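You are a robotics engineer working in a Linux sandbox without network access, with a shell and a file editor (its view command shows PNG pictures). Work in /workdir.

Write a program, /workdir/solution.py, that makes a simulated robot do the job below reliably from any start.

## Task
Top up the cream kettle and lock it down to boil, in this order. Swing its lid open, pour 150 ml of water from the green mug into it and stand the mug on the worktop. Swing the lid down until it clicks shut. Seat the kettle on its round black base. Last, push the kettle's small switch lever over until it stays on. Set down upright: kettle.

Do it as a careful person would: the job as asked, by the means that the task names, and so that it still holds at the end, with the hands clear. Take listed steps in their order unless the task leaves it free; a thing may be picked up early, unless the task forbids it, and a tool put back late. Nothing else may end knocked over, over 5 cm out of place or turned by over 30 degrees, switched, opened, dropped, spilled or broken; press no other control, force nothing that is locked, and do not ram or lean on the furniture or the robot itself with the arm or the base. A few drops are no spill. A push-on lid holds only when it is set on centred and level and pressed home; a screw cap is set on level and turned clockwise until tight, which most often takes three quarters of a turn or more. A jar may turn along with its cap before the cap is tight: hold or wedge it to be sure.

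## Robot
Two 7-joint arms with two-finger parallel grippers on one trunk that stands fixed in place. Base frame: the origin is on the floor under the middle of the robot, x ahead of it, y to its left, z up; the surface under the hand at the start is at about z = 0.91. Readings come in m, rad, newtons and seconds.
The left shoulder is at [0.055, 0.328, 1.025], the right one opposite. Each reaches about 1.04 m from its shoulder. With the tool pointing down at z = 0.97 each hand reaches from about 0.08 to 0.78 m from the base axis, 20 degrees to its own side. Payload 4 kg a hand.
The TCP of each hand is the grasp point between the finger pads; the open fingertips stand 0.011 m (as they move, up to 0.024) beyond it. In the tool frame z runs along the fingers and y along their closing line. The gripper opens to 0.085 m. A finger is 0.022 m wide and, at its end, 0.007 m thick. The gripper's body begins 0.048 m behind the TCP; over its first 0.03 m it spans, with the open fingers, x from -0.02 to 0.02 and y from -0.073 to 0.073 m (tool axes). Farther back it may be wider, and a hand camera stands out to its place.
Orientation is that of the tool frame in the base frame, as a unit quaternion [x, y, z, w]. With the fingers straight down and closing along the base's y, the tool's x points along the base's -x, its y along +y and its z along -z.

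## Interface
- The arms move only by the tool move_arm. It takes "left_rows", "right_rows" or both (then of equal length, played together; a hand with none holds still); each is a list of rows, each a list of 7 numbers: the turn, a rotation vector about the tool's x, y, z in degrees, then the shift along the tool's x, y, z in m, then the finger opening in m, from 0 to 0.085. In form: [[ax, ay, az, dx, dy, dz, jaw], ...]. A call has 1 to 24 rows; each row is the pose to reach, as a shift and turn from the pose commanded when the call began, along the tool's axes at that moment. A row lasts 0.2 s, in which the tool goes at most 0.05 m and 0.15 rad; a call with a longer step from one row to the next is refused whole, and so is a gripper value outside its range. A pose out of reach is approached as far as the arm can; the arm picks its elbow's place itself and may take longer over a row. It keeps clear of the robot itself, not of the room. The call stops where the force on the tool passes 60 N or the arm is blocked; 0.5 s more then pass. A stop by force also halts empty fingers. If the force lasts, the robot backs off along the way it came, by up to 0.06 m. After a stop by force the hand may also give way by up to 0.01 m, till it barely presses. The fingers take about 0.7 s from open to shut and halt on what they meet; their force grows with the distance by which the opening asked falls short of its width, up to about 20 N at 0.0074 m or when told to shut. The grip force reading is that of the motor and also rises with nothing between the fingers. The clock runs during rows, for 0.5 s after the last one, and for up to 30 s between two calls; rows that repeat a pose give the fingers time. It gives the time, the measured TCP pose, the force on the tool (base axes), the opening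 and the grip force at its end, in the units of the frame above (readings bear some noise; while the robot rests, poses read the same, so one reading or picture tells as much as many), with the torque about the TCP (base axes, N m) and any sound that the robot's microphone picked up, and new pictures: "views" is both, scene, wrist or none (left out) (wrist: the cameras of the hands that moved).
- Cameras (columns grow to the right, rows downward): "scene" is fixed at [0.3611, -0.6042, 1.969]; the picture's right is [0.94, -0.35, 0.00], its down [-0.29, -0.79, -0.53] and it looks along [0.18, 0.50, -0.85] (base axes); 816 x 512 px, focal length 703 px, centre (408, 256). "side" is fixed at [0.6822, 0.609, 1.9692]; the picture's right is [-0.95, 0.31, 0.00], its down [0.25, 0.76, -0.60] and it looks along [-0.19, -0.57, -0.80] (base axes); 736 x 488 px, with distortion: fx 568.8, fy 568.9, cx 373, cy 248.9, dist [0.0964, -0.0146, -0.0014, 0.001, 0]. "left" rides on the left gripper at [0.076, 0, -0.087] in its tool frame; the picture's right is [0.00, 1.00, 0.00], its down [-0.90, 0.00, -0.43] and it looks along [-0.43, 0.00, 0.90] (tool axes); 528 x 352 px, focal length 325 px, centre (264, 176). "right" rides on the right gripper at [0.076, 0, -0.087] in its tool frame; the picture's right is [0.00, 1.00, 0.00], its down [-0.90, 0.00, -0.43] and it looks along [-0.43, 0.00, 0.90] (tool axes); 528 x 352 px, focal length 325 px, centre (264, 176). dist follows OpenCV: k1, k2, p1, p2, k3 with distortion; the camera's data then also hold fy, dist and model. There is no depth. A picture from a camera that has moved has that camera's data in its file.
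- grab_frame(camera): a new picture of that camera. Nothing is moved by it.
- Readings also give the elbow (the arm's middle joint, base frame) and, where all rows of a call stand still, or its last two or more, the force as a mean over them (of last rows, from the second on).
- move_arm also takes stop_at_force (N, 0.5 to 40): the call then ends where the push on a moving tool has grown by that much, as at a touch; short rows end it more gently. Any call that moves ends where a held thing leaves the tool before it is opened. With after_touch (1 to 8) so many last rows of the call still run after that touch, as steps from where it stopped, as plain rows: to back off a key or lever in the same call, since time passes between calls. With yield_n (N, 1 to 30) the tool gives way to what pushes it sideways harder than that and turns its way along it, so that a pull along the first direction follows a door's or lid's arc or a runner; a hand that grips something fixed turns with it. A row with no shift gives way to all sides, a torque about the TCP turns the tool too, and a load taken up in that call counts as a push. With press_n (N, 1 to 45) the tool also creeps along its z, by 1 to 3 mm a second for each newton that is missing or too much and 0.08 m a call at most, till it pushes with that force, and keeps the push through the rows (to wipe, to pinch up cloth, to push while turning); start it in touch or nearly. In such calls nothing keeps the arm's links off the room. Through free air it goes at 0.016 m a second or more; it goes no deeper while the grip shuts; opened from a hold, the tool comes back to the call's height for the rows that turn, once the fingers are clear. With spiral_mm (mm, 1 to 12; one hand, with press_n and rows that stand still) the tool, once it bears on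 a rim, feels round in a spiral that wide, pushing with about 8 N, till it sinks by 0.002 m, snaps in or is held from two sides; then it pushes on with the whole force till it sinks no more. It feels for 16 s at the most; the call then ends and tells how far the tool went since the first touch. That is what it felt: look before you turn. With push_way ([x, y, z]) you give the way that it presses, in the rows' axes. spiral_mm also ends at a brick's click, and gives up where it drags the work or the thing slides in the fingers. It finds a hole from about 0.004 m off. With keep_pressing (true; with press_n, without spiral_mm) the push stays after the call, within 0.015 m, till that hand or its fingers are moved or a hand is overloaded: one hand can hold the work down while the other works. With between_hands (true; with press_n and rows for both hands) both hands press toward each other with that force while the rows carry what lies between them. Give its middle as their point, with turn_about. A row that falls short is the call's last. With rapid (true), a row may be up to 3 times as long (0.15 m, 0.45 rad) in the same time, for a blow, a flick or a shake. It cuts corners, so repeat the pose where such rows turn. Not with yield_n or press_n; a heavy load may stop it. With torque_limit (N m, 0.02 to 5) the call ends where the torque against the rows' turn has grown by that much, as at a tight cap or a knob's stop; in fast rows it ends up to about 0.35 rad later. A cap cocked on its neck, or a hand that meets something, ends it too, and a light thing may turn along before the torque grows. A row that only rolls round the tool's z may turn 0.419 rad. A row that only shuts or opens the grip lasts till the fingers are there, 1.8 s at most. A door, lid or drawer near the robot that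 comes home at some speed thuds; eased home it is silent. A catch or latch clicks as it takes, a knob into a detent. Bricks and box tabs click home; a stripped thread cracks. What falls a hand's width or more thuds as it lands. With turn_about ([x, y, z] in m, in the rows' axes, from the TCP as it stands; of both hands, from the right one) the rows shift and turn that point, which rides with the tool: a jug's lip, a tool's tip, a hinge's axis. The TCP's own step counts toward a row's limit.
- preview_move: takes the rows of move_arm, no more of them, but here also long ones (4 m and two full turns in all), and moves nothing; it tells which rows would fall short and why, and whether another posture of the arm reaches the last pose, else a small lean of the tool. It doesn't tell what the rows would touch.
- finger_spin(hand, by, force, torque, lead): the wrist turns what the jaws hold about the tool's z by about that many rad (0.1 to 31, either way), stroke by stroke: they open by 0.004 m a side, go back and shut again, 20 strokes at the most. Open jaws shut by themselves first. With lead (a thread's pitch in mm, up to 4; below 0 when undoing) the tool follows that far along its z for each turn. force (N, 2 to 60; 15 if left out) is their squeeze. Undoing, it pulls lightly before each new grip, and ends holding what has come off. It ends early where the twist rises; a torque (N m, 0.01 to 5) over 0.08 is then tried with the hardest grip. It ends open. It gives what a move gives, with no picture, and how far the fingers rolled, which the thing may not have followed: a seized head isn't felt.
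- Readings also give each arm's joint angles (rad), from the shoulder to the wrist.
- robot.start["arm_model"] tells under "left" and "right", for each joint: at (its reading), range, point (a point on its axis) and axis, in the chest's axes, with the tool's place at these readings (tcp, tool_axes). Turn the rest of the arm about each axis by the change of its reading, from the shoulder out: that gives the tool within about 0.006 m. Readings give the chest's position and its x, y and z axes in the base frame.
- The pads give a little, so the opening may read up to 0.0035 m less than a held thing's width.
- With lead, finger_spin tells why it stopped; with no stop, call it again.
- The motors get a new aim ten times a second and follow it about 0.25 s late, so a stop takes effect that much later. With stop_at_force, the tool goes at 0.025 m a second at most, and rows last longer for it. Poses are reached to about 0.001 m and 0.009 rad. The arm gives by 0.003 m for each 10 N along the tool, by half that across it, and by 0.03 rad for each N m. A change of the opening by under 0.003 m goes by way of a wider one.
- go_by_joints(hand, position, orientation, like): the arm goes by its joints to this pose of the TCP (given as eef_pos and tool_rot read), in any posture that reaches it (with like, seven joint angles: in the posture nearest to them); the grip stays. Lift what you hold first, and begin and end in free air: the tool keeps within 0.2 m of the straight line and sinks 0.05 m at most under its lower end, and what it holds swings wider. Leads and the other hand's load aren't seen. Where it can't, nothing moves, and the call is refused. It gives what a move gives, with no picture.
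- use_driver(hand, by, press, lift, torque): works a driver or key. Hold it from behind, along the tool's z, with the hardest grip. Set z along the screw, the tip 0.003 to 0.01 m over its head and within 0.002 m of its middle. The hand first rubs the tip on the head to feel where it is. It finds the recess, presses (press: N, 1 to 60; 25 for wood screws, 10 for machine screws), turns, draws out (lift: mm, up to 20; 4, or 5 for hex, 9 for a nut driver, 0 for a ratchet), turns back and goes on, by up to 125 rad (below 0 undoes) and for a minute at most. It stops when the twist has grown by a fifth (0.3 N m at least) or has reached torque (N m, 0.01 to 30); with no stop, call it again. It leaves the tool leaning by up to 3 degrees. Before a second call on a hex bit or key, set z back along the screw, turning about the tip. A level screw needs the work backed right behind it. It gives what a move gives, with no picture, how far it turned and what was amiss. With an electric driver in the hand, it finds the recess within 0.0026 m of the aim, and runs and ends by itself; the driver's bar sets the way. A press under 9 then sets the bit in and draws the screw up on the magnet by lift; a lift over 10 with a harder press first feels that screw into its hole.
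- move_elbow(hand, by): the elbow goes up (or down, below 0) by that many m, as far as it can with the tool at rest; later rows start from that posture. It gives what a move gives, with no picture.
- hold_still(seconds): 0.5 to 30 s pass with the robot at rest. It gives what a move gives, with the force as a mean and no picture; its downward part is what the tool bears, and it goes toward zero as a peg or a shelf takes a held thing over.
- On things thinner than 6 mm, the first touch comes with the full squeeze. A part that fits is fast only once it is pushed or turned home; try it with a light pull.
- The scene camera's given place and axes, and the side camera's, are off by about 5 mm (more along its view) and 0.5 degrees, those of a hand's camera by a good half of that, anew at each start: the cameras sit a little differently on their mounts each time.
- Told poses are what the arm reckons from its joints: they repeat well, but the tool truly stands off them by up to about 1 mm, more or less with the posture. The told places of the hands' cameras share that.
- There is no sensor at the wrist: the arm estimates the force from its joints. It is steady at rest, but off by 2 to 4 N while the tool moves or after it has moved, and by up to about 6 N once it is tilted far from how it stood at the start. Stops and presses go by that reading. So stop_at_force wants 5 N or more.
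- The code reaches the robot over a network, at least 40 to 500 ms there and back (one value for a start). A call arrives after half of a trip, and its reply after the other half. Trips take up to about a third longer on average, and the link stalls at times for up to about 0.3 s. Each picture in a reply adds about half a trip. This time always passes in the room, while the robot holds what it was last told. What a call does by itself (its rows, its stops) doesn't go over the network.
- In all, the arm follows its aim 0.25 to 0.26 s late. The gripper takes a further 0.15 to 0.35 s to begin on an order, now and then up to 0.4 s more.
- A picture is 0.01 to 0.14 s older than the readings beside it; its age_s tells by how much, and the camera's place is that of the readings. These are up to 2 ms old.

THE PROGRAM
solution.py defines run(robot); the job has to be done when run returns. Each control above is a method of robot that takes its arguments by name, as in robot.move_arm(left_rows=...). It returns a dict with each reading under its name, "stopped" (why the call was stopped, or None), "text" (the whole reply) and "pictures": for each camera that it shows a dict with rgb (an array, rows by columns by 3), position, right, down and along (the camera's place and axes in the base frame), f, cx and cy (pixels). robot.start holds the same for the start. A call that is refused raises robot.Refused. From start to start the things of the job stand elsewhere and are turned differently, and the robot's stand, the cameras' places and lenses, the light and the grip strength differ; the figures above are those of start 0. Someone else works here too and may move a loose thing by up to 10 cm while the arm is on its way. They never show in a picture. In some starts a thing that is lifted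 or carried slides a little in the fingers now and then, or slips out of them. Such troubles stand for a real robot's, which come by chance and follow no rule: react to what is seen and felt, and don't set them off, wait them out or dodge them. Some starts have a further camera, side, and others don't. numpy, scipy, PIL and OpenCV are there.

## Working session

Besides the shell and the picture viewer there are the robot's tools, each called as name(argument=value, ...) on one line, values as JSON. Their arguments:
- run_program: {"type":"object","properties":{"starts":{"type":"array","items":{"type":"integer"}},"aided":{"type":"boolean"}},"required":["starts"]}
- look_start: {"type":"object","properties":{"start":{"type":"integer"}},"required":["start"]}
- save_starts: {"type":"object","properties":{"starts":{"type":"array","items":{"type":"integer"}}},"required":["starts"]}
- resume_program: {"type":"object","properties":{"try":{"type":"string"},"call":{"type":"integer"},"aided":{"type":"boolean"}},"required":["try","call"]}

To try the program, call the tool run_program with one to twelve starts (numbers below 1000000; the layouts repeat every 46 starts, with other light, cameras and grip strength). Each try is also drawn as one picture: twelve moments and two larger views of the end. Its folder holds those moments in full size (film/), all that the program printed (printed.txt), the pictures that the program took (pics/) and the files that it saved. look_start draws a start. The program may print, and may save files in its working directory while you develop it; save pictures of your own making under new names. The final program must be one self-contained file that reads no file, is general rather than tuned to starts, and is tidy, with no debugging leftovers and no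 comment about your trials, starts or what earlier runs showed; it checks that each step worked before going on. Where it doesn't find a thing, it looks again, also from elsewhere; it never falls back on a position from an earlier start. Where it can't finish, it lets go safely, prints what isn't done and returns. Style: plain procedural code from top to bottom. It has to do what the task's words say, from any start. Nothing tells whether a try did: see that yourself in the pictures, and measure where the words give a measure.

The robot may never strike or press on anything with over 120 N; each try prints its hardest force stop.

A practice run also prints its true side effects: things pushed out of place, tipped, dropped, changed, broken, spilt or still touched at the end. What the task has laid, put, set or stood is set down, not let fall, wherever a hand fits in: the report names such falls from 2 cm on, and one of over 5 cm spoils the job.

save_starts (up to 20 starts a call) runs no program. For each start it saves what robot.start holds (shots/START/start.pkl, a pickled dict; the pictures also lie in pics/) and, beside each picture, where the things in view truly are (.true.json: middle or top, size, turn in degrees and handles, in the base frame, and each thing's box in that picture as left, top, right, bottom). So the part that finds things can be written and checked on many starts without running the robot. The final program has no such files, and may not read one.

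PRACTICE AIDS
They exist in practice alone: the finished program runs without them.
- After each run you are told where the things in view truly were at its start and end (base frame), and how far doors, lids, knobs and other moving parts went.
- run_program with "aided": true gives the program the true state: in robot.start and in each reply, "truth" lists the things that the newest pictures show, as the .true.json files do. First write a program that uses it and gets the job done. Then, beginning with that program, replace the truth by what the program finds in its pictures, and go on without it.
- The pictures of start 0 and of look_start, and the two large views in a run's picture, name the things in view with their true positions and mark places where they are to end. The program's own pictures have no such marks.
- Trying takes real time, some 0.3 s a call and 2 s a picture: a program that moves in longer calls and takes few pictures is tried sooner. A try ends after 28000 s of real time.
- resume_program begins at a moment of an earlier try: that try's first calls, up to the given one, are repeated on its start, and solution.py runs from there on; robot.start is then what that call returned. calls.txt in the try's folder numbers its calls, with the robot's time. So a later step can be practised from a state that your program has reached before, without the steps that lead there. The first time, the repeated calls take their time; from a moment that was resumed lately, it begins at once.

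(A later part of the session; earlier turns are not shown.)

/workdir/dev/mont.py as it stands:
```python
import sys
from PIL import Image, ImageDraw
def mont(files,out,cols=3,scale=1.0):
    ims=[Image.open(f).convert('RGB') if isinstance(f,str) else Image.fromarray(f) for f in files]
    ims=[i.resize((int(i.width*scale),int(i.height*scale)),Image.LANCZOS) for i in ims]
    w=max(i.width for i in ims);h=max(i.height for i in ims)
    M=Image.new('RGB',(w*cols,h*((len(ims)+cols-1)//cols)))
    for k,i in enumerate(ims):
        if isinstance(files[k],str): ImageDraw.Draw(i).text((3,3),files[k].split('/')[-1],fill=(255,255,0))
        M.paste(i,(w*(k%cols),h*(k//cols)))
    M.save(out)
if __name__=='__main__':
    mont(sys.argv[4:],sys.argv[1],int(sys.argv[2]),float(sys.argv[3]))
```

```bash
cd /workdir; cat dev/src/40_move.py dev/src/60_plan.py dev/dbg.py dev/e5.py dev/mock.py dev/build.sh dev/lg.sh
```

```text
# ---------------------------------------------------------------- moving

def note(bot, reply):
    """Keep the readings of a reply."""
    for hand in HANDS:
        bot.joints[hand] = np.array(reply[hand + "_joint angles"])
        bot.tool[hand] = make_pose(reply[hand + "_eef_pos"], Rotation.from_quat(reply[hand + "_tool_rot"]).as_rotvec())
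        bot.width[hand] = reply[hand + "_gripper_width"]
        bot.force[hand] = np.array(reply.get(hand + "_mean force", reply[hand + "_ft_force"]))
    bot.heard += str(reply.get("heard", ""))
    return reply


def play(bot, hand, poses, jaw=None, **options):
    """Send one row for each pose; tells whether the hand got to the last one."""
    if jaw is not None:
        bot.jaw[hand] = jaw
    for first in range(0, len(poses), 24):
        chunk = np.array(poses[first:first + 24])
        moves = np.linalg.inv(bot.aim[hand]) @ chunk
        rows = np.column_stack([Rotation.from_matrix(moves[:, :3, :3]).as_rotvec(degrees=True), place(moves),
                                np.full(len(moves), bot.jaw[hand])])
        reply = note(bot, bot.robot.move_arm(**{hand + "_rows": rows.tolist()}, **options))
        if reply["stopped"] or "out of reach" in reply["text"]:
            bot.aim[hand] = bot.tool[hand]
            return False
        bot.aim[hand] = chunk[-1]
    return True


def glide(bot, hand, poses, jaw=None, speed=0.15, spin=0.6, **options):
    """Move the tool in straight legs through the poses, at the speed (m/s) and spin (rad/s)."""
    return play(bot, hand, in_steps([bot.aim[hand], *poses], 0.2 * speed, 0.2 * spin), jaw, **options)


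def set_jaw(bot, hand, jaw):
    play(bot, hand, [bot.aim[hand]], jaw)


def travel(bot, hand, goal):
    """Bring the empty arm to the joint angles through free air; tells whether it got there."""
    arm = bot.arm[hand]
    route = joint_route(arm, bot.joints[hand], goal, surroundings(bot, hand), hand_balls(bot.jaw[hand]))
    if route is None:
        return False
    while route:
        tools = forward(arm, np.linspace(bot.joints[hand], route[0], 15))[0]
        ends = place(tools[[0, -1]])
        short = np.abs(route[0] - bot.joints[hand]).max() < 0.2
        direct = (distance_to(rod(ends[0], ends[1] + 1e-6, 0), place(tools)).max() < 0.12
                  and place(tools)[:, 2].min() > ends[:, 2].min() - 0.03)
        if direct or short:
            try:
                reply = note(bot, bot.robot.go_by_joints(
                    hand=hand, position=ends[1].tolist(), like=route[0].tolist(),
                    orientation=Rotation.from_matrix(tools[-1, :3, :3]).as_quat().tolist()))
                bot.aim[hand] = bot.tool[hand] if reply["stopped"] else tools[-1]
                if reply["stopped"]:
                    return False
                route.pop(0)
                continue
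            except bot.robot.Refused:
                if short:
                    return False
        route.insert(0, (bot.joints[hand] + route[0]) / 2)
    return True


def go_to(bot, hand, pose, like):
    """Travel to a tool pose in the posture nearest to the given joint angles."""
    return travel(bot, hand, follow(bot.arm[hand], like[None], pose, 4)[0][0])


def wake(robot):
    """The program's state: what the robot reads, what it was told, and what it has found."""
    bot = SimpleNamespace(robot=robot, arm={hand: read_arm(robot.start, hand) for hand in HANDS}, joints={}, tool={},
                          width={}, force={}, heard="", things={}, lid=0.0)
    note(bot, robot.start)
    bot.aim = dict(bot.tool)
    bot.jaw = {hand: min(JAW_OPEN, bot.width[hand]) for hand in HANDS}
    return bot
# ---------------------------------------------------------------- ways to do each step
# A grip is a tool pose in the frame of the thing that is gripped.

def degrees_range(first, last, step):
    return np.radians(np.arange(first, last + 1, step))


def palm_room(poses, solids, balls):
    return room_for(solids, apply(np.array(poses), balls[:, :3]), balls[:, 3])


def mug_grip(course, pitch):
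    return tool_pose([0, 0, MUG_HEIGHT - 0.021], course, pitch)


def mug_balls(grip):
    ring = 0.026 * heading(degrees_range(0, 300, 60)) + 0.014 * UP
    centres = np.vstack([ring, [[0, 0, 0.04], [0, 0, 0.075], [0.055, 0, 0.04], [0.055, 0, 0.065]]])
    return np.column_stack([apply(np.linalg.inv(grip), centres), [0.016] * 6 + [0.042, 0.043, 0.022, 0.022]])


def pouring_pose(kettle, direction, lip_bearing, tilt):
    """The mug over the kettle's mouth, tipped in a direction over the lip that lies at a bearing from its handle."""
    height = np.interp(tilt, np.radians([0, 25, 45, 60, 75]), [0.118, 0.108, 0.080, 0.058, 0.048])
    lip = apply(kettle, [-0.008, 0, KETTLE_RIM_Z + height]) - 0.014 * heading(direction)
    return (make_pose(lip, UP * direction) @ make_pose(turn=LEFT * tilt)
            @ make_pose([-MUG_RADIUS, 0, -MUG_HEIGHT], -UP * lip_bearing))


def pick_path(mug, grip):
    return [backed(mug @ grip, 0.085), mug @ grip, raised(mug @ grip, 0.2)]


def plan_pour(bot, hand):
    """The best way for this hand to take the mug and tip it into the open kettle."""
    mug, kettle = bot.things["mug"], bot.things["kettle"]
    solids = surroundings(bot, hand, ["mug", "kettle"]) + kettle_solids(kettle, LID_OPEN)
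    balls = hand_balls(JAW_OPEN)
    tilts = np.radians([0, 25, 45, 60, 80])
    options = []
    for pitch in np.radians([20, 35, 50, 65]):
        courses = [course for course in degrees_range(-180, 165, 15)
                   if palm_room(in_steps(pick_path(mug, mug_grip(course, pitch))[:2], 0.02, 1),
                                mug_solids(mug)[1:], balls).min() > 0.005]
        pours = list(itertools.product(degrees_range(0, 340, 20), degrees_range(-100, 100, 20)))
        picks = [pick_path(mug, mug_grip(course, pitch)) for course in courses]
        tips = [[pouring_pose(kettle, direction, side, tilt) @ mug_grip(0, pitch) for tilt in tilts[::-1]]
                for direction, side in pours]
        pick_costs, tip_costs = (rate_paths(bot, hand, paths, solids, balls)[0] for paths in (picks, tips))
        for course, pick_cost in zip(courses, pick_costs):
            for (direction, side), tip_cost in zip(pours, tip_costs):
                swing = abs(wrap(direction - side - course - bearing(axis(mug, 0))))
                if np.isfinite(pick_cost + tip_cost) and abs(wrap(course + side)) > np.radians(55):
                    options.append((pick_cost + tip_cost + 0.3 * swing, course, pitch, direction, course + side))
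    plans = [SimpleNamespace(hand=hand, grip=mug_grip(course, pitch), direction=direction, lip=lip)
             for _, course, pitch, direction, lip in sorted(options)[:60]]
    paths = [pick_path(mug, plan.grip) + [pouring_pose(kettle, plan.direction, plan.lip, tilt) @ plan.grip for tilt in tilts]
             for plan in plans]
    return best_of(plans, rate_paths(bot, hand, paths, solids, balls, loads=[mug_balls(plan.grip) for plan in plans]))


def best_of(plans, ratings):
    for plan, cost, first, last in zip(plans, *ratings):
        plan.cost, plan.joints, plan.last_joints = cost + getattr(plan, "cost", 0), first, last
    return cheapest(plans)


def cheapest(plans):
    return min(plans, key=lambda plan: plan.cost, default=SimpleNamespace(cost=np.inf))
# ---- development only
import builtins as _b, time as _time, pickle as _pickle, sys as _sys
_log=open('log.txt','w')
np.set_printoptions(suppress=True,precision=4,linewidth=200)
def dbg(*a): _b.print(*a,file=_log,flush=True)
TRUTH={}
def _things(r):
    for t in r.get('truth',None) or []:
        TRUTH[t['name']+(' top' if 'top' in t else '')]=t
class Spy:
    def __init__(s,robot): s.r=robot; s.start=robot.start; s.Refused=robot.Refused; s.n=0; _things(robot.start); s.last=robot.start
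    def __getattr__(s,name):
        def call(**k):
            who=[]; f=_sys._getframe(1)
            while f and f.f_code.co_name!='run': who.append(f.f_code.co_name); f=f.f_back
            who=[w for w in who if w not in('play','glide','travel','go_to','<listcomp>','<genexpr>')][:2]
            try: r=getattr(s.r,name)(**k)
            except s.Refused as e: dbg('  REFUSED',name,who,e); raise
            s.n+=1; _things(r)
            if 't' in r:
                s.last=r
                hs=[k['hand']] if 'hand' in k else [h for h in HANDS if h+'_rows' in k] or HANDS
                extra=[l for l in r['text'].split('\n') if not l.startswith(('left_','right_','chest','t:','left joints','right joints','stops so','hardest'))]
                for h in hs:
                    dbg(f"  #{s.n} {r['t']} {name[:2]} {'<'.join(who)} {h[0]}",r[h+'_eef_pos'],'F',r.get(h+'_mean force',r[h+'_ft_force']),'T',r[h+'_wrist_torque'],'w',r[h+'_gripper_width'],r[h+'_finger_force'],*(['dq',np.abs(np.array(k['like'])-r[h+'_joint angles']).max().round(2)] if 'like' in k else []),'q',np.round(r[h+'_joint angles'],2).tolist(),*extra)
            return r
        return call
KP=np.array([[0.0315,0,0.098],[0.1251,0,0.113],[0.0616,0,0.199],[0.0359,-0.0625,0.022],[-0.0128,0,0.222]])
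def true_kettle():
    T=TRUTH; M=KP.copy(); M[4]=apply(turn_about(HINGE,LEFT*np.radians(T['kettle lid']['now'])),M[4])
    P=np.array([T['kettle']['centre'],T['kettle']['handles'][0],T['kettle lid']['pivot'],T['kettle switch']['pivot'] if 'kettle switch' in T else [0,0,0],T['kettle lid']['handles'][0]])
    if abs(np.linalg.norm(P[3]-P[0])-np.linalg.norm(M[3]-M[0]))>0.0015 or abs(np.linalg.norm(P[3]-P[1])-np.linalg.norm(M[3]-M[1]))>0.0015: P=P[[0,1,2,4]];M=M[[0,1,2,4]]
    R=Rotation.align_vectors(P-P.mean(0),M-M.mean(0))[0]
    if T['kettle']['tilt']==0: R=Rotation.from_euler('z',R.as_euler('ZYX')[0])
    return make_pose(P.mean(0)-R.apply(M.mean(0)),R.as_rotvec())
def show(pose): return f"{place(pose).round(4)} ypr {Rotation.from_matrix(pose[:3,:3]).as_euler('ZYX',degrees=True).round(1)}"
def true_things():
    T=TRUTH; m=T['mug']; y=np.radians(m['yaw']); c=np.array(m['centre'])-0.019*heading(y)
    C=np.array(T['microwave power dial']['centre'])-[0.36,0.527,0]+[0.228,0.3785,0]
    mill=T['pepper mill']['centre'] if 'pepper mill' in T else C+[0.52,-0.388,0]
    return dict(kettle=true_kettle(),mug=standing(c[0],c[1],y),base=standing(*T['kettle base top']['top'][:2]),kitchen=standing(C[0],C[1]),mill=standing(*mill[:2]))
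def G_(*a,**k): assert glide(*a,**k),'glide'
def run(robot):
    bot=wake(Spy(robot)); bot.things=true_things(); robot=bot.robot
    K=bot.things['kettle']; M=bot.things['mug']
    t=_time.time(); plan=plan_pour(bot,'left'); print(round(plan.cost,1),round(_time.time()-t,1),end=' '); assert plan.cost<9,'pour'
    dbg(plan)
    h='right'
    path=[backed(K@tool_pose(apply(turn_about(HINGE,LEFT*a),KNOB),np.pi,np.radians(65)-0.45*a),0.015) for a in degrees_range(0,84,7)]
    path=[backed(path[0],0.05)]+path+[backed(path[-1],0.04)]
    c,q,_=rate_paths(bot,h,[path],surroundings(bot,h,['kettle']),hand_balls(0.05)); assert c[0]<9,'lid'
    home=bot.joints[h]; set_jaw(bot,h,0.045); assert go_to(bot,h,path[0],q[0]),'route'
    G_(bot,h,path[1:2],speed=0.06); set_jaw(bot,h,0); G_(bot,h,path[2:-1]); set_jaw(bot,h,0.045); G_(bot,h,path[-1:]); bot.lid=LID_OPEN
    P=tool_pose([0.35,-0.5,1.2],0,1.2); c,q,_=rate_paths(bot,h,[[P]],surroundings(bot,h),hand_balls(0.05)); assert go_to(bot,h,P,q[0]),'park'
    h='left'; path=pick_path(M,plan.grip)
    assert go_to(bot,h,path[0],plan.joints),'route2'; robot.grab_frame(camera=h)
    G_(bot,h,path[1:2],speed=0.06,views='wrist'); set_jaw(bot,h,0); robot.grab_frame(camera=h); dbg(TRUTH['mug'])
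    PP=lambda a: pouring_pose(K,plan.direction,plan.lip,np.radians(a))@plan.grip
    G_(bot,h,[path[2],PP(0)],speed=0.08,spin=0.4,views='both'); dbg(TRUTH['mug'])
    for top in(35,50,60,66,71,76,82):
        G_(bot,h,[PP(a) for a in np.linspace(0,top,24)],views='both'); dbg(top,TRUTH['mug'])
        for i in range(2): note(bot,robot.hold_still(seconds=2))
        G_(bot,h,[PP(a) for a in np.linspace(top,0,16)]); note(bot,robot.hold_still(seconds=2)); robot.grab_frame(camera=h)
    G_(bot,h,[path[2],raised(path[1],0.01)],speed=0.08,spin=0.4); G_(bot,h,[path[1]],speed=0.02); set_jaw(bot,h,0.085); G_(bot,h,path[:1],views='wrist')
import sys,pickle,json,os,importlib.util,numpy as np
from scipy.spatial.transform import Rotation
sys.path.insert(0,'/workdir/dev')
def load_solution(path='/workdir/solution.py'):
    os.makedirs('/tmp/mock',exist_ok=True); os.chdir('/tmp/mock')
    sp=importlib.util.spec_from_file_location('sol',path); m=importlib.util.module_from_spec(sp); sp.loader.exec_module(m); return m
def start_of(s):
    d=pickle.load(open(f'/workdir/shots/{s}/start.pkl','rb')); d['truth']=[]
    for c in['left','right','side','scene']: d['truth']+=json.load(open(f'/workdir/shots/{s}/pics/000_{c}.true.json'))['things']
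    return d
class Mock:
    class Refused(Exception): pass
    def __init__(s,S,start):
        s.S=S; s.start=start_of(start); s.arm={h:S.read_arm(s.start,h) for h in S.HANDS}
        s.q={h:np.array(s.start[h+'_joint angles']) for h in S.HANDS}; s.w={h:0.085 for h in S.HANDS}; s.t=0
    def reply(s,text=''):
        r=dict(stopped=None,text=text,t=round(s.t,1),pictures={})
        for h in s.S.HANDS:
            T=s.S.forward(s.arm[h],s.q[h])[0][0]
            r.update({h+'_eef_pos':T[:3,3].round(4).tolist(),h+'_tool_rot':Rotation.from_matrix(T[:3,:3]).as_quat().tolist(),h+'_joint angles':s.q[h].tolist(),h+'_gripper_width':s.w[h],h+'_ft_force':[0,0,0],h+'_wrist_torque':[0,0,0],h+'_finger_force':0})
        return r
    def move_arm(s,**k):
        text=''
        for h in s.S.HANDS:
            if h+'_rows' in k:
                T0=s.S.forward(s.arm[h],s.q[h])[0][0]
                for row in k[h+'_rows']:
                    q,miss=s.S.follow(s.arm[h],s.q[h][None],T0@s.S.make_pose(row[3:6],np.radians(row[:3])),4); s.q[h]=q[0]; s.w[h]=row[6]; s.t+=0.2
                    if miss[0]>0.003 or (np.abs(q[0])>3.05).any(): text='out of reach'
        return s.reply(text)
    def go_by_joints(s,hand,like,**k): s.q[hand]=np.array(like); s.t+=3; return s.reply()
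    def hold_still(s,**k): return s.reply()
    def grab_frame(s,camera): return dict(stopped=None,text='',pictures={camera:s.start['pictures'][camera]})
if __name__=='__main__':
    S=load_solution()
    for st in sys.argv[1:]:
        try: S.TRUTH.clear(); S.run(Mock(S,int(st))); print(st,'ok',end='; ')
        except AssertionError as e: print(st,'no',e,end='; ')
#!/bin/bash
# build.sh [extra dev files...]  : concatenates dev/src/*.py (+ extras) into solution.py
cd /workdir; python3 - "$@" <<'P'
import sys,glob
parts=[open(f).read().strip('\n') for f in sorted(glob.glob('dev/src/*.py'))+sys.argv[1:]]
open('solution.py','w').write('\n\n\n'.join(parts)+'\n')
P
python3 -m py_compile solution.py
#!/bin/bash
# lg.sh [run dir]: compact log
d=${1:-$(ls -d /workdir/runs/* | tail -1)}
sed -e 's/ q \[[^]]*\]//' $d/log.txt | tr -s ' ' | sed -z 's/\n K / K /g' | cut -c1-${2:-230}
```

run_program(starts=[5], aided=true)

```text
start 5: the program ran to its end; ended at 191 s after 71 calls; force stops 0; side effects: spilled 23 ml or g; something was spilt; picture: runs/010_start5/film.png
truly, at the start (base frame, m): kettle lid middle [0.557, -0.23, 1.109], turned to -0.0 degrees (shut 0.0, open 82.0); mug middle [0.605, 0.014, 0.957], turned -23.0 degrees; kettle middle [0.533, -0.244, 1.008], turned -149.0 degrees; left kitchen unit worktop top [0.588, -0.047, 0.91], turned -90.0 degrees; kettle base top [0.497, 0.208, 0.927], turned 80.0 degrees; kettle switch middle [0.463, -0.174, 0.932], turned to -0.0 degrees (shut 0.0, open 14.0); microwave power dial middle [0.41, 0.477, 1.044], turned to 180.0 degrees (shut 0.0, open 180.0); microwave timer dial middle [0.41, 0.477, 0.947], turned to 0.0 degrees (shut 0.0, open 300.0); kettle base middle [0.497, 0.208,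 0.921], turned -100.0 degrees; microwave door middle [0.438, 0.706, 0.991], turned to 0.0 degrees (shut 0.0, open 100.0)
truly, at the end (base frame, m): kettle lid middle [0.514, -0.256, 1.166], turned to 81.8 degrees (shut 0.0, open 82.0); mug middle [0.606, 0.009, 0.957], turned -27.0 degrees; kettle middle [0.533, -0.244, 1.008], turned -149.0 degrees; kettle base top [0.497, 0.208, 0.927], turned 80.0 degrees; kettle switch middle [0.463, -0.174, 0.932], turned to 0.0 degrees (shut 0.0, open 14.0); kettle base middle [0.497, 0.208, 0.921], turned -100.0 degrees; kettle base cord middle [0.731, 0.104, 0.973]; pepper mill middle [0.798, -0.06, 1.0], turned 90.0 degrees; kettle base plug middle [0.888, 0.03, 1.08], turned -90.0 degrees; microwave power dial middle [0.41, 0.477, 1.044], turned to 180.0 degrees (shut 0.0, open 180.0); microwave timer dial middle [0.41, 0.477, 0.947], turned to 0.0 degrees (shut 0.0, open 300.0)
truly, parts that move: kettle lid turns from 0 (shut) to 82 (open) degrees: -0 at the start, -0 to 82 on the way, 81.8 at the end; kettle switch turns from 0 (shut) to 14 (open) degrees: -0 at the start, -0 to -0 on the way, 0 at the end; microwave power dial turns from 0 (shut) to 180 (open) degrees: 180 at the start, 180 to 180 on the way, 180 at the end; microwave timer dial turns from 0 (shut) to 300 (open) degrees: 0 at the start, 0 to 0 on the way, 0 at the end; microwave door turns from 0 (shut) to 100 (open) degrees: 0 at the start, 0 to 0 on the way, 0 at the end
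2.9 0.6
```

```bash
cd /workdir; dev/lg.sh runs/010_start5 260; ls runs/010_start5/pics | tr '\n' ' '
```

```text
namespace(hand='left', grip=array([[ 0.2962, -0.5 , 0.8138, 0. ],
 [-0.171 , -0.866 , -0.4698, 0. ],
 [ 0.9397, 0. , -0.342 , 0.074 ],
 [ 0. , 0. , 0. , 1. ]]), direction=np.float64(4.1887902047863905), lip=np.float64(-1.5707963267948966), cost=np.float64(2.9109408723305426), joints=array([-0.6348, 0.6519, -0.9418, 2.2679, 0.8021, -0.5541, 0.0722]), last_joints=array([ 0.6855, 0.6518, -0.7319
 #1 2.0 mo set_jaw r [0.3734, -0.3358, 1.129] F [0.93, -1.36, 0.38] T [0.12, 0.18, 0.0] w 0.0452 0.1
 #2 11.8 go r [0.5471, -0.235, 1.1919] F [-0.5, 0.0, 0.3] T [0.08, -0.12, 0.1] w 0.0452 0.1 dq 0.02
 #3 13.4 mo G_ r [0.565, -0.224, 1.1457] F [1.1, 0.3, 2.4] T [-0.04, 0.21, 0.23] w 0.0452 0.1
 #4 15.2 mo set_jaw r [0.5652, -0.2245, 1.1462] F [1.0, 0.86, 2.37] T [-0.28, 0.13, 0.06] w 0.0236 19.9
 #5 18.2 mo G_ r [0.4828, -0.2738, 1.1939] F [4.1, 2.0, 5.6] T [-0.09, 0.29, 0.17] w 0.0236 19.5
 #6 20.2 mo set_jaw r [0.4836, -0.2735, 1.1941] F [1.03, 1.81, 2.13] T [-0.07, 0.15, -0.17] w 0.0448 0.0
 #7 21.1 mo G_ r [0.4518, -0.2928, 1.2107] F [0.6, 0.4, 1.9] T [0.02, 0.28, 0.11] w 0.0448 0.0
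 #8 25.2 go r [0.3498, -0.4999, 1.2002] F [-3.6, 0.6, 3.8] T [-0.09, -0.28, -0.04] w 0.0448 0.0 dq 0.03
 #9 29.4 go l [0.241, -0.0719, 1.4168] F [-0.8, 0.2, -2.5] T [0.07, -0.38, -0.18] w 0.0852 0.1 dq 0.03
 REFUSED go_by_joints [] it found no way there; nothing moved
 #10 34.8 go l [0.3373, 0.1393, 1.519] F [-0.7, -1.5, -2.3] T [-0.15, -0.25, 0.21] w 0.0852 0.1 dq 1.4
 #11 36.7 go l [0.2448, 0.2543, 1.644] F [0.4, -1.2, -3.6] T [-0.17, -0.48, -0.02] w 0.0852 0.0 dq 0.5
 #12 38.8 go l [0.3101, 0.3751, 1.5628] F [-0.1, -1.6, -2.7] T [-0.32, -0.3, 0.14] w 0.0852 0.1 dq 1.6
 REFUSED go_by_joints [] it found no way there; nothing moved
 #13 40.6 go l [0.0994, 0.4181, 1.5864] F [0.3, -0.6, -2.3] T [-0.03, -0.29, -0.04] w 0.0852 0.0 dq 0.96
 #14 42.5 go l [-0.0196, 0.6216, 1.4627] F [1.1, -1.5, -0.8] T [-0.3, -0.39, 0.19] w 0.0852 0.0 dq 1.42
 #15 46.2 go l [0.4966, 0.3094, 1.3808] F [0.9, 0.8, -1.3] T [0.02, -0.2, -0.14] w 0.0852 0.1 dq 0.02
 #16 50.0 go l [0.5394, 0.0854, 1.0132] F [1.7, 1.3, -1.0] T [-0.09, 0.15, -0.55] w 0.0852 0.0 dq 0.01
 #18 52.2 mo G_ l [0.5877, 0.0213, 0.9843] F [-0.5, 0.3, -2.5] T [-0.36, -0.12, -0.05] w 0.0852 0.0
 #19 54.7 mo set_jaw l [0.5874, 0.022, 0.9837] F [-0.21, 1.39, -1.75] T [0.11, -0.04, -0.3] w 0.0784 20.1
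{'name': 'mug', 'centre': [0.604, 0.014, 0.958], 'size': [0.116, 0.078, 0.095], 'yaw': -23.0, 'tilt': 0, 'foot_top_z': [0.91, 1.006], 'handles': [[0.654, -0.006, 0.967]]}
 #21 60.3 mo G_ l [0.5927, -0.1473, 1.201] F [-1.0, 0.1, -6.7] T [0.11, -0.08, -0.03] w 0.0784 20.0
 #22 61.5 mo G_ l [0.5937, -0.1777, 1.2031] F [0.0, 0.6, -6.6] T [-0.01, -0.09, -0.32] w 0.0784 19.6
{'name': 'mug', 'centre': [0.61, -0.187, 1.178], 'size': [0.116, 0.078, 0.095], 'yaw': -30.0, 'tilt': 0, 'foot_top_z': [1.13, 1.225], 'handles': [[0.656, -0.214, 1.186]]}
 #23 67.7 mo G_ l [0.5954, -0.174, 1.2056] F [0.3, 1.8, -4.1] T [-0.11, 0.13, -0.33] w 0.0784 19.3
35 {'name': 'mug', 'centre': [0.619, -0.171, 1.185], 'size': [0.116, 0.078, 0.095], 'yaw': -30.0, 'tilt': 35, 'foot_top_z': [1.123, 1.246], 'handles': [[0.663, -0.201, 1.192]]}
 #24 70.3 ho l [0.5956, -0.1739, 1.2053] F [-0.38, 1.56, -4.44] T [-0.09, -0.01, -0.21] w 0.0784 19.9
 #24 70.3 ho r [0.3501, -0.4999, 1.2002] F [0.11, -1.25, 2.27] T [0.14, 0.08, 0.15] w 0.0448 0.1
 #25 73.1 ho l [0.5956, -0.1739, 1.2052] F [-0.25, 1.16, -4.9] T [-0.17, 0.01, -0.28] w 0.0784 19.9
 #25 73.1 ho r [0.3501, -0.4999, 1.2002] F [0.6, -0.54, 2.24] T [-0.01, 0.09, 0.09] w 0.0448 0.1
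 #26 77.0 mo G_ l [0.5937, -0.1773, 1.2029] F [0.9, 1.2, -5.8] T [0.05, -0.05, -0.24] w 0.0784 19.9
 #27 79.6 ho l [0.5937, -0.1773, 1.2029] F [0.69, 1.85, -6.06] T [-0.02, -0.11, -0.22] w 0.0784 19.5
 #27 79.6 ho r [0.3501, -0.4999, 1.2002] F [0.5, -0.27, 1.78] T [0.12, 0.12, -0.01] w 0.0448 0.0
 #29 85.1 mo G_ l [0.5947, -0.1752, 1.1948] F [-0.2, -0.2, -5.6] T [-0.06, 0.08, -0.05] w 0.0784 19.6
50 {'name': 'mug', 'centre': [0.62, -0.168, 1.178], 'size': [0.116, 0.078, 0.095], 'yaw': -30.0, 'tilt': 50, 'foot_top_z': [1.117, 1.239], 'handles': [[0.664, -0.2, 1.184]]}
 #30 87.7 ho l [0.5948, -0.1751, 1.1951] F [-0.69, 0.5, -6.0] T [-0.19, -0.12, -0.05] w 0.0784 19.6
 #30 87.7 ho r [0.3501, -0.4999, 1.2002] F [-1.14, 0.23, 1.2] T [0.11, -0.05, 0.07] w 0.0448 0.0
 #31 90.3 ho l [0.5948, -0.1751, 1.1951] F [-0.95, 0.82, -6.56] T [-0.26, -0.14, -0.11] w 0.0784 20.1
 #31 90.3 ho r [0.3501, -0.4999, 1.2002] F [-0.69, -0.65, 1.45] T [0.05, 0.03, 0.13] w 0.0448 0.0
 #32 94.0 mo G_ l [0.5934, -0.177, 1.203] F [0.1, 0.0, -5.5] T [0.06, -0.33, -0.13] w 0.0784 19.8
 #33 96.6 ho l [0.5933, -0.1771, 1.2031] F [-0.45, 0.09, -5.72] T [0.03, -0.33, -0.08] w 0.0784 19.3
 #33 96.6 ho r [0.35, -0.4999, 1.2002] F [-0.04, -1.81, 2.48] T [0.29, 0.08, 0.24] w 0.0448 0.1
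 #35 102.0 mo G_ l [0.5916, -0.1792, 1.188] F [1.5, 0.1, -6.3] T [-0.43, 0.17, -0.3] w 0.0784 19.7
60 {'name': 'mug', 'centre': [0.619, -0.17, 1.175], 'size': [0.116, 0.078, 0.095], 'yaw': -31.0, 'tilt': 59, 'foot_top_z': [1.117, 1.233], 'handles': [[0.662, -0.204, 1.18]]}
 #36 104.7 ho l [0.5927, -0.1789, 1.188] F [1.1, 0.02, -5.48] T [-0.44, 0.12, -0.21] w 0.0784 20.0
 #36 104.7 ho r [0.35, -0.4999, 1.2002] F [-0.04, -0.45, 0.61] T [0.02, -0.05, 0.14] w 0.0448 0.1
 #37 107.2 ho l [0.5928, -0.1789, 1.188] F [0.41, -0.05, -5.52] T [-0.42, 0.05, -0.17] w 0.0784 20.2
 #37 107.2 ho r [0.35, -0.4999, 1.2002] F [0.5, 0.0, 0.41] T [-0.06, 0.05, 0.1] w 0.0448 0.0
 #38 111.1 mo G_ l [0.5931, -0.1777, 1.2029] F [0.6, 0.5, -6.8] T [-0.09, -0.27, -0.38] w 0.0784 19.8
 #39 113.7 ho l [0.593, -0.1776, 1.2027] F [-0.3, 1.16, -4.99] T [0.02, -0.26, -0.33] w 0.0784 20.2
 #39 113.7 ho r [0.35, -0.4999, 1.2002] F [0.05, 0.29, 1.04] T [-0.03, -0.01, -0.01] w 0.0448 0.0
 #41 119.1 mo G_ l [0.5916, -0.1812, 1.1875] F [1.2, 1.9, -6.1] T [-0.14, 0.11, -0.23] w 0.0776 18.5
66 {'name': 'mug', 'centre': [0.621, -0.172, 1.174], 'size': [0.116, 0.078, 0.095], 'yaw': -32.0, 'tilt': 64, 'foot_top_z': [1.116, 1.232], 'handles': [[0.662, -0.207, 1.176]]}
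 #42 121.8 ho l [0.5918, -0.1808, 1.1874] F [-0.02, 1.59, -5.34] T [0.01, 0.04, -0.09] w 0.0776 18.8
 #42 121.8 ho r [0.35, -0.4999, 1.2002] F [0.65, -0.33, 2.81] T [0.1, 0.24, 0.15] w 0.0448 0.1
 #43 124.3 ho l [0.5919, -0.1808, 1.1875] F [-0.33, 1.47, -5.31] T [-0.03, 0.0, -0.14] w 0.0776 18.8
 #43 124.3 ho r [0.35, -0.4999, 1.2002] F [0.59, 0.13, 1.5] T [0.01, 0.15, 0.08] w 0.0448 0.1
 #44 128.2 mo G_ l [0.5937, -0.1771, 1.2027] F [0.6, 1.6, -5.8] T [0.05, 0.09, -0.16] w 0.0776 18.7
 #45 130.8 ho l [0.5938, -0.177, 1.2027] F [-0.74, 1.17, -5.28] T [0.18, -0.01, 0.03] w 0.0776 17.8
 #45 130.8 ho r [0.35, -0.4999, 1.2002] F [0.64, -1.07, 0.17] T [0.27, -0.09, 0.11] w 0.0448 0.0
 #47 136.3 mo G_ l [0.5904, -0.1832, 1.1876] F [0.9, 0.3, -5.1] T [-0.14, 0.12, -0.25] w 0.0776 18.2
71 {'name': 'mug', 'centre': [0.62, -0.173, 1.176], 'size': [0.116, 0.078, 0.095], 'yaw': -32.0, 'tilt': 69, 'foot_top_z': [1.121, 1.232], 'handles': [[0.662, -0.208, 1.177]]}
 #48 138.9 ho l [0.5901, -0.1832, 1.1874] F [0.41, 0.2, -4.85] T [-0.16, 0.05, -0.18] w 0.0776 18.0
 #48 138.9 ho r [0.35, -0.4999, 1.2002] F [0.03, -1.31, 2.61] T [0.3, -0.05, 0.07] w 0.0448 0.1
 #49 141.4 ho l [0.5901, -0.1832, 1.1875] F [-0.12, 0.0, -4.78] T [-0.2, 0.08, -0.23] w 0.0776 18.1
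 #49 141.4 ho r [0.35, -0.4999, 1.2002] F [0.01, -1.27, 2.75] T [0.14, -0.03, 0.05] w 0.0448 0.1
 #50 145.2 mo G_ l [0.5933, -0.1771, 1.2034] F [-0.7, -0.4, -4.8] T [-0.14, -0.02, 0.0] w 0.0776 18.6
 #51 147.8 ho l [0.5938, -0.1774, 1.2032] F [-1.61, 0.73, -5.21] T [-0.34, -0.18, -0.03] w 0.0776 18.7
 #51 147.8 ho r [0.35, -0.4999, 1.2002] F [0.96, -0.66, 1.13] T [0.14, 0.21, 0.08] w 0.0448 0.1
 #53 153.4 mo G_ l [0.5887, -0.1863, 1.1862] F [0.3, 1.5, -4.5] T [-0.1, 0.12, -0.18] w 0.0776 18.4
76 {'name': 'mug', 'centre': [0.619, -0.176, 1.177], 'size': [0.116, 0.078, 0.095], 'yaw': -32.0, 'tilt': 74, 'foot_top_z': [1.125, 1.23], 'handles': [[0.661, -0.211, 1.178]]}
 #54 156.0 ho l [0.5884, -0.1857, 1.1868] F [0.24, 1.85, -4.65] T [-0.15, -0.02, -0.3] w 0.0776 18.3
 #54 156.0 ho r [0.35, -0.4999, 1.2002] F [-1.63, 0.76, 0.59] T [-0.16, -0.29, 0.03] w 0.0448 0.1
 #55 158.6 ho l [0.5885, -0.1857, 1.1868] F [-0.31, 1.42, -4.23] T [-0.1, 0.1, -0.2] w 0.0776 18.2
 #55 158.6 ho r [0.35, -0.4999, 1.2002] F [-2.34, 0.91, 0.81] T [-0.12, -0.45, -0.01] w 0.0448 0.2
 #56 162.4 mo G_ l [0.5939, -0.177, 1.2032] F [0.4, -0.4, -4.5] T [0.04, -0.08, -0.22] w 0.0776 18.5
 #57 164.9 ho l [0.5937, -0.1773, 1.2031] F [1.09, 0.98, -4.06] T [0.06, -0.01, -0.33] w 0.0776 18.0
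 #57 164.9 ho r [0.35, -0.4999, 1.2002] F [-0.6, 0.07, -0.28] T [-0.05, -0.13, 0.07] w 0.0448 0.0
 #59 170.4 mo G_ l [0.587, -0.1888, 1.1902] F [1.1, 2.4, -4.5] T [-0.11, 0.03, -0.46] w 0.0776 18.6
82 {'name': 'mug', 'centre': [0.618, -0.177, 1.184], 'size': [0.116, 0.078, 0.095], 'yaw': -31.0, 'tilt': 80, 'foot_top_z': [1.135, 1.233], 'handles': [[0.659, -0.212, 1.183]]}
 #60 173.0 ho l [0.5868, -0.189, 1.1896] F [0.54, 1.63, -4.22] T [-0.12, 0.1, -0.31] w 0.0776 18.4
 #60 173.0 ho r [0.3499, -0.4999, 1.2002] F [0.51, -0.58, 1.85] T [0.29, 0.15, 0.16] w 0.0448 0.1
 #61 175.6 ho l [0.5868, -0.189, 1.1896] F [0.1, 0.96, -4.12] T [-0.09, 0.09, -0.26] w 0.0776 18.1
 #61 175.6 ho r [0.35, -0.4999, 1.2002] F [1.03, -1.06, 0.99] T [0.29, 0.3, 0.12] w 0.0448 0.0
 #62 179.3 mo G_ l [0.5933, -0.1771, 1.2029] F [0.4, 0.4, -5.8] T [-0.08, -0.28, -0.17] w 0.0776 17.9
 #63 181.9 ho l [0.5937, -0.1775, 1.2032] F [-0.02, 1.88, -6.19] T [-0.23, -0.23, -0.28] w 0.0776 18.6
 #63 181.9 ho r [0.35, -0.4999, 1.2002] F [-0.24, -1.4, 1.81] T [0.3, 0.0, 0.14] w 0.0448 0.0
 #65 187.4 mo G_ l [0.5873, 0.0214, 1.0092] F [0.9, 0.5, -3.3] T [0.19, -0.09, -0.23] w 0.0776 18.3
 #66 188.1 mo G_ l [0.5872, 0.0219, 0.9942] F [0.3, 1.3, -4.2] T [0.09, -0.06, -0.21] w 0.0776 18.8
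 #67 189.3 mo G_ l [0.5883, 0.0214, 0.9849] F [0.7, 1.2, -2.4] T [0.16, 0.1, -0.26] w 0.0776 18.0
 #68 190.3 mo set_jaw l [0.587, 0.0215, 0.9837] F [0.84, 1.5, -0.95] T [-0.01, 0.09, -0.32] w 0.0852 0.1
 #69 191.4 mo G_ l [0.5388, 0.085, 1.013] F [-0.5, -0.2, -2.4] T [0.22, -0.07, -0.14] w 0.0852 0.0
000_left.json 000_left.png 000_right.json 000_right.png 000_scene.json 000_scene.png 000_side.json 000_side.png 025_left.json 025_left.png 026_left.json 026_left.png 029_left.json 029_left.png 030_left.json 030_left.png 030_scene.json 030_scene.png 031_left.json 031_left.png 031_scene.json 031_scene.png 032_left.json 032_left.png 032_scene.json 032_scene.png 039_left.json 039_left.png 040_left.json 040_left.png 040_scene.json 040_scene.png 047_left.json 047_left.png 048_left.json 048_left.png 048_scene.json 048_scene.png 054_left.json 054_left.png 055_left.json 055_left.png 055_scene.json 055_scene.png 061_left.json 061_left.png 062_left.json 062_left.png 062_scene.json 062_scene.png 068_left.json 068_left.png 069_left.json 069_left.png 069_scene.json 069_scene.png 075_left.json 075_left.png 076_left.json 076_left.png 076_scene.json 076_scene.png 082_left.json 082_left.png 087_left.json 087_left.png 
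```

View /workdir/runs/010_start5/film.png

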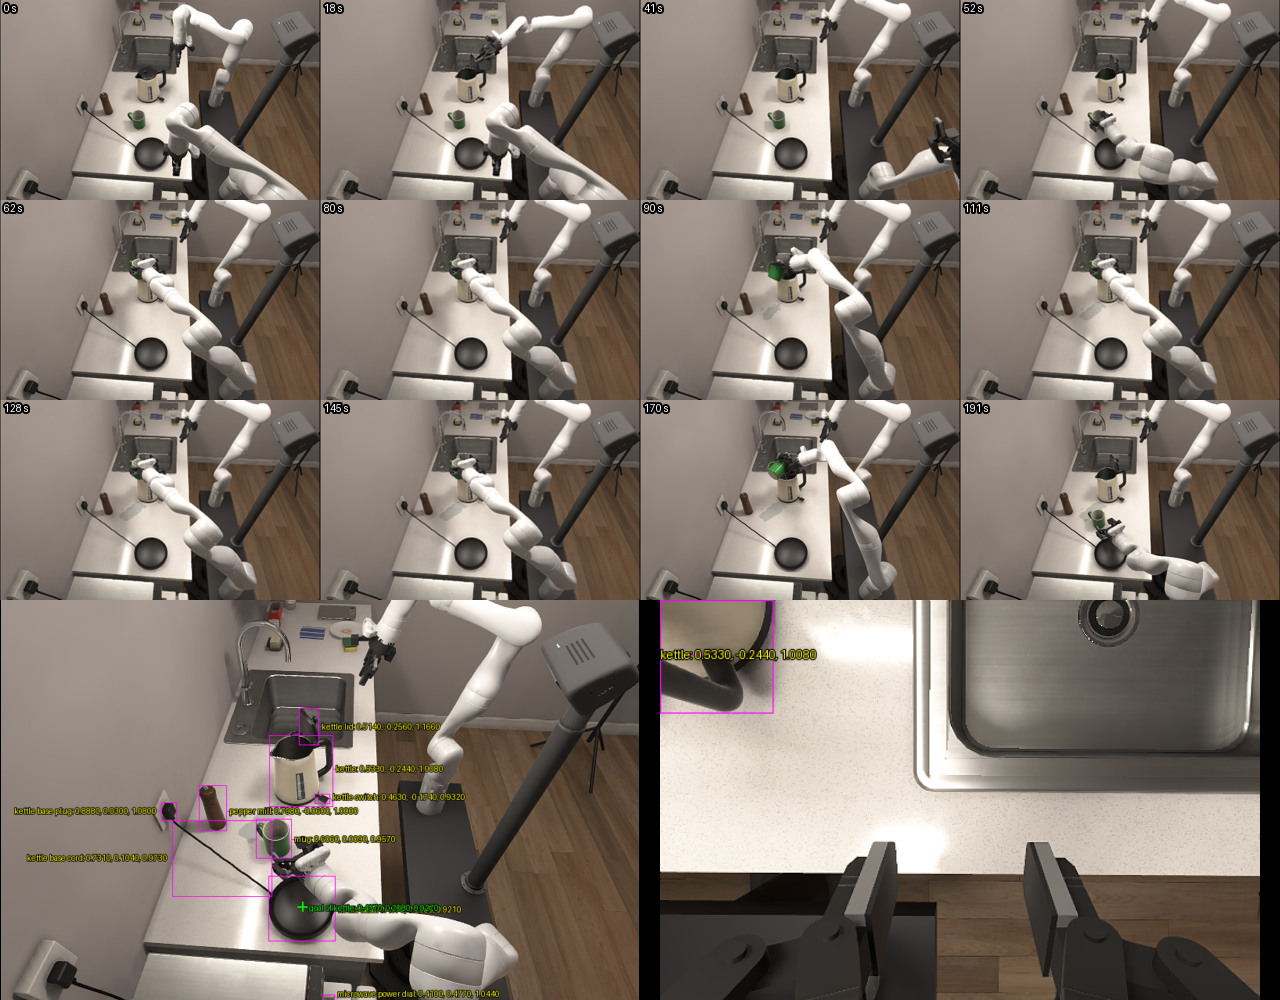

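```bash
cd /workdir; P=runs/010_start5/pics; python3 dev/mont.py view/a.png 4 0.75 $P/025_left.png $P/026_left.png $P/029_left.png $P/030_left.png $P/031_left.png $P/032_left.png $P/039_left.png $P/040_left.png $P/047_left.png $P/048_left.png $P/054_left.png $P/055_left.png $P/061_left.png $P/062_left.png $P/068_left.png $P/069_left.png $P/075_left.png $P/076_left.png $P/082_left.png $P/087_left.png
python3 - <<'P'
from PIL import Image
P='/workdir/runs/010_start5/pics/'
ims=[Image.open(P+f'{n}_scene.png').crop((250,110,490,350)).resize((480,480),Image.LANCZOS) for n in ['030','031','032','040','048','055']]
o=Image.new('RGB',(1440,960))
for i,m in enumerate(ims): o.paste(m,((i%3)*480,(i//3)*480))
o.save('/workdir/view/b.png')
P
```

```text
(no output)
```

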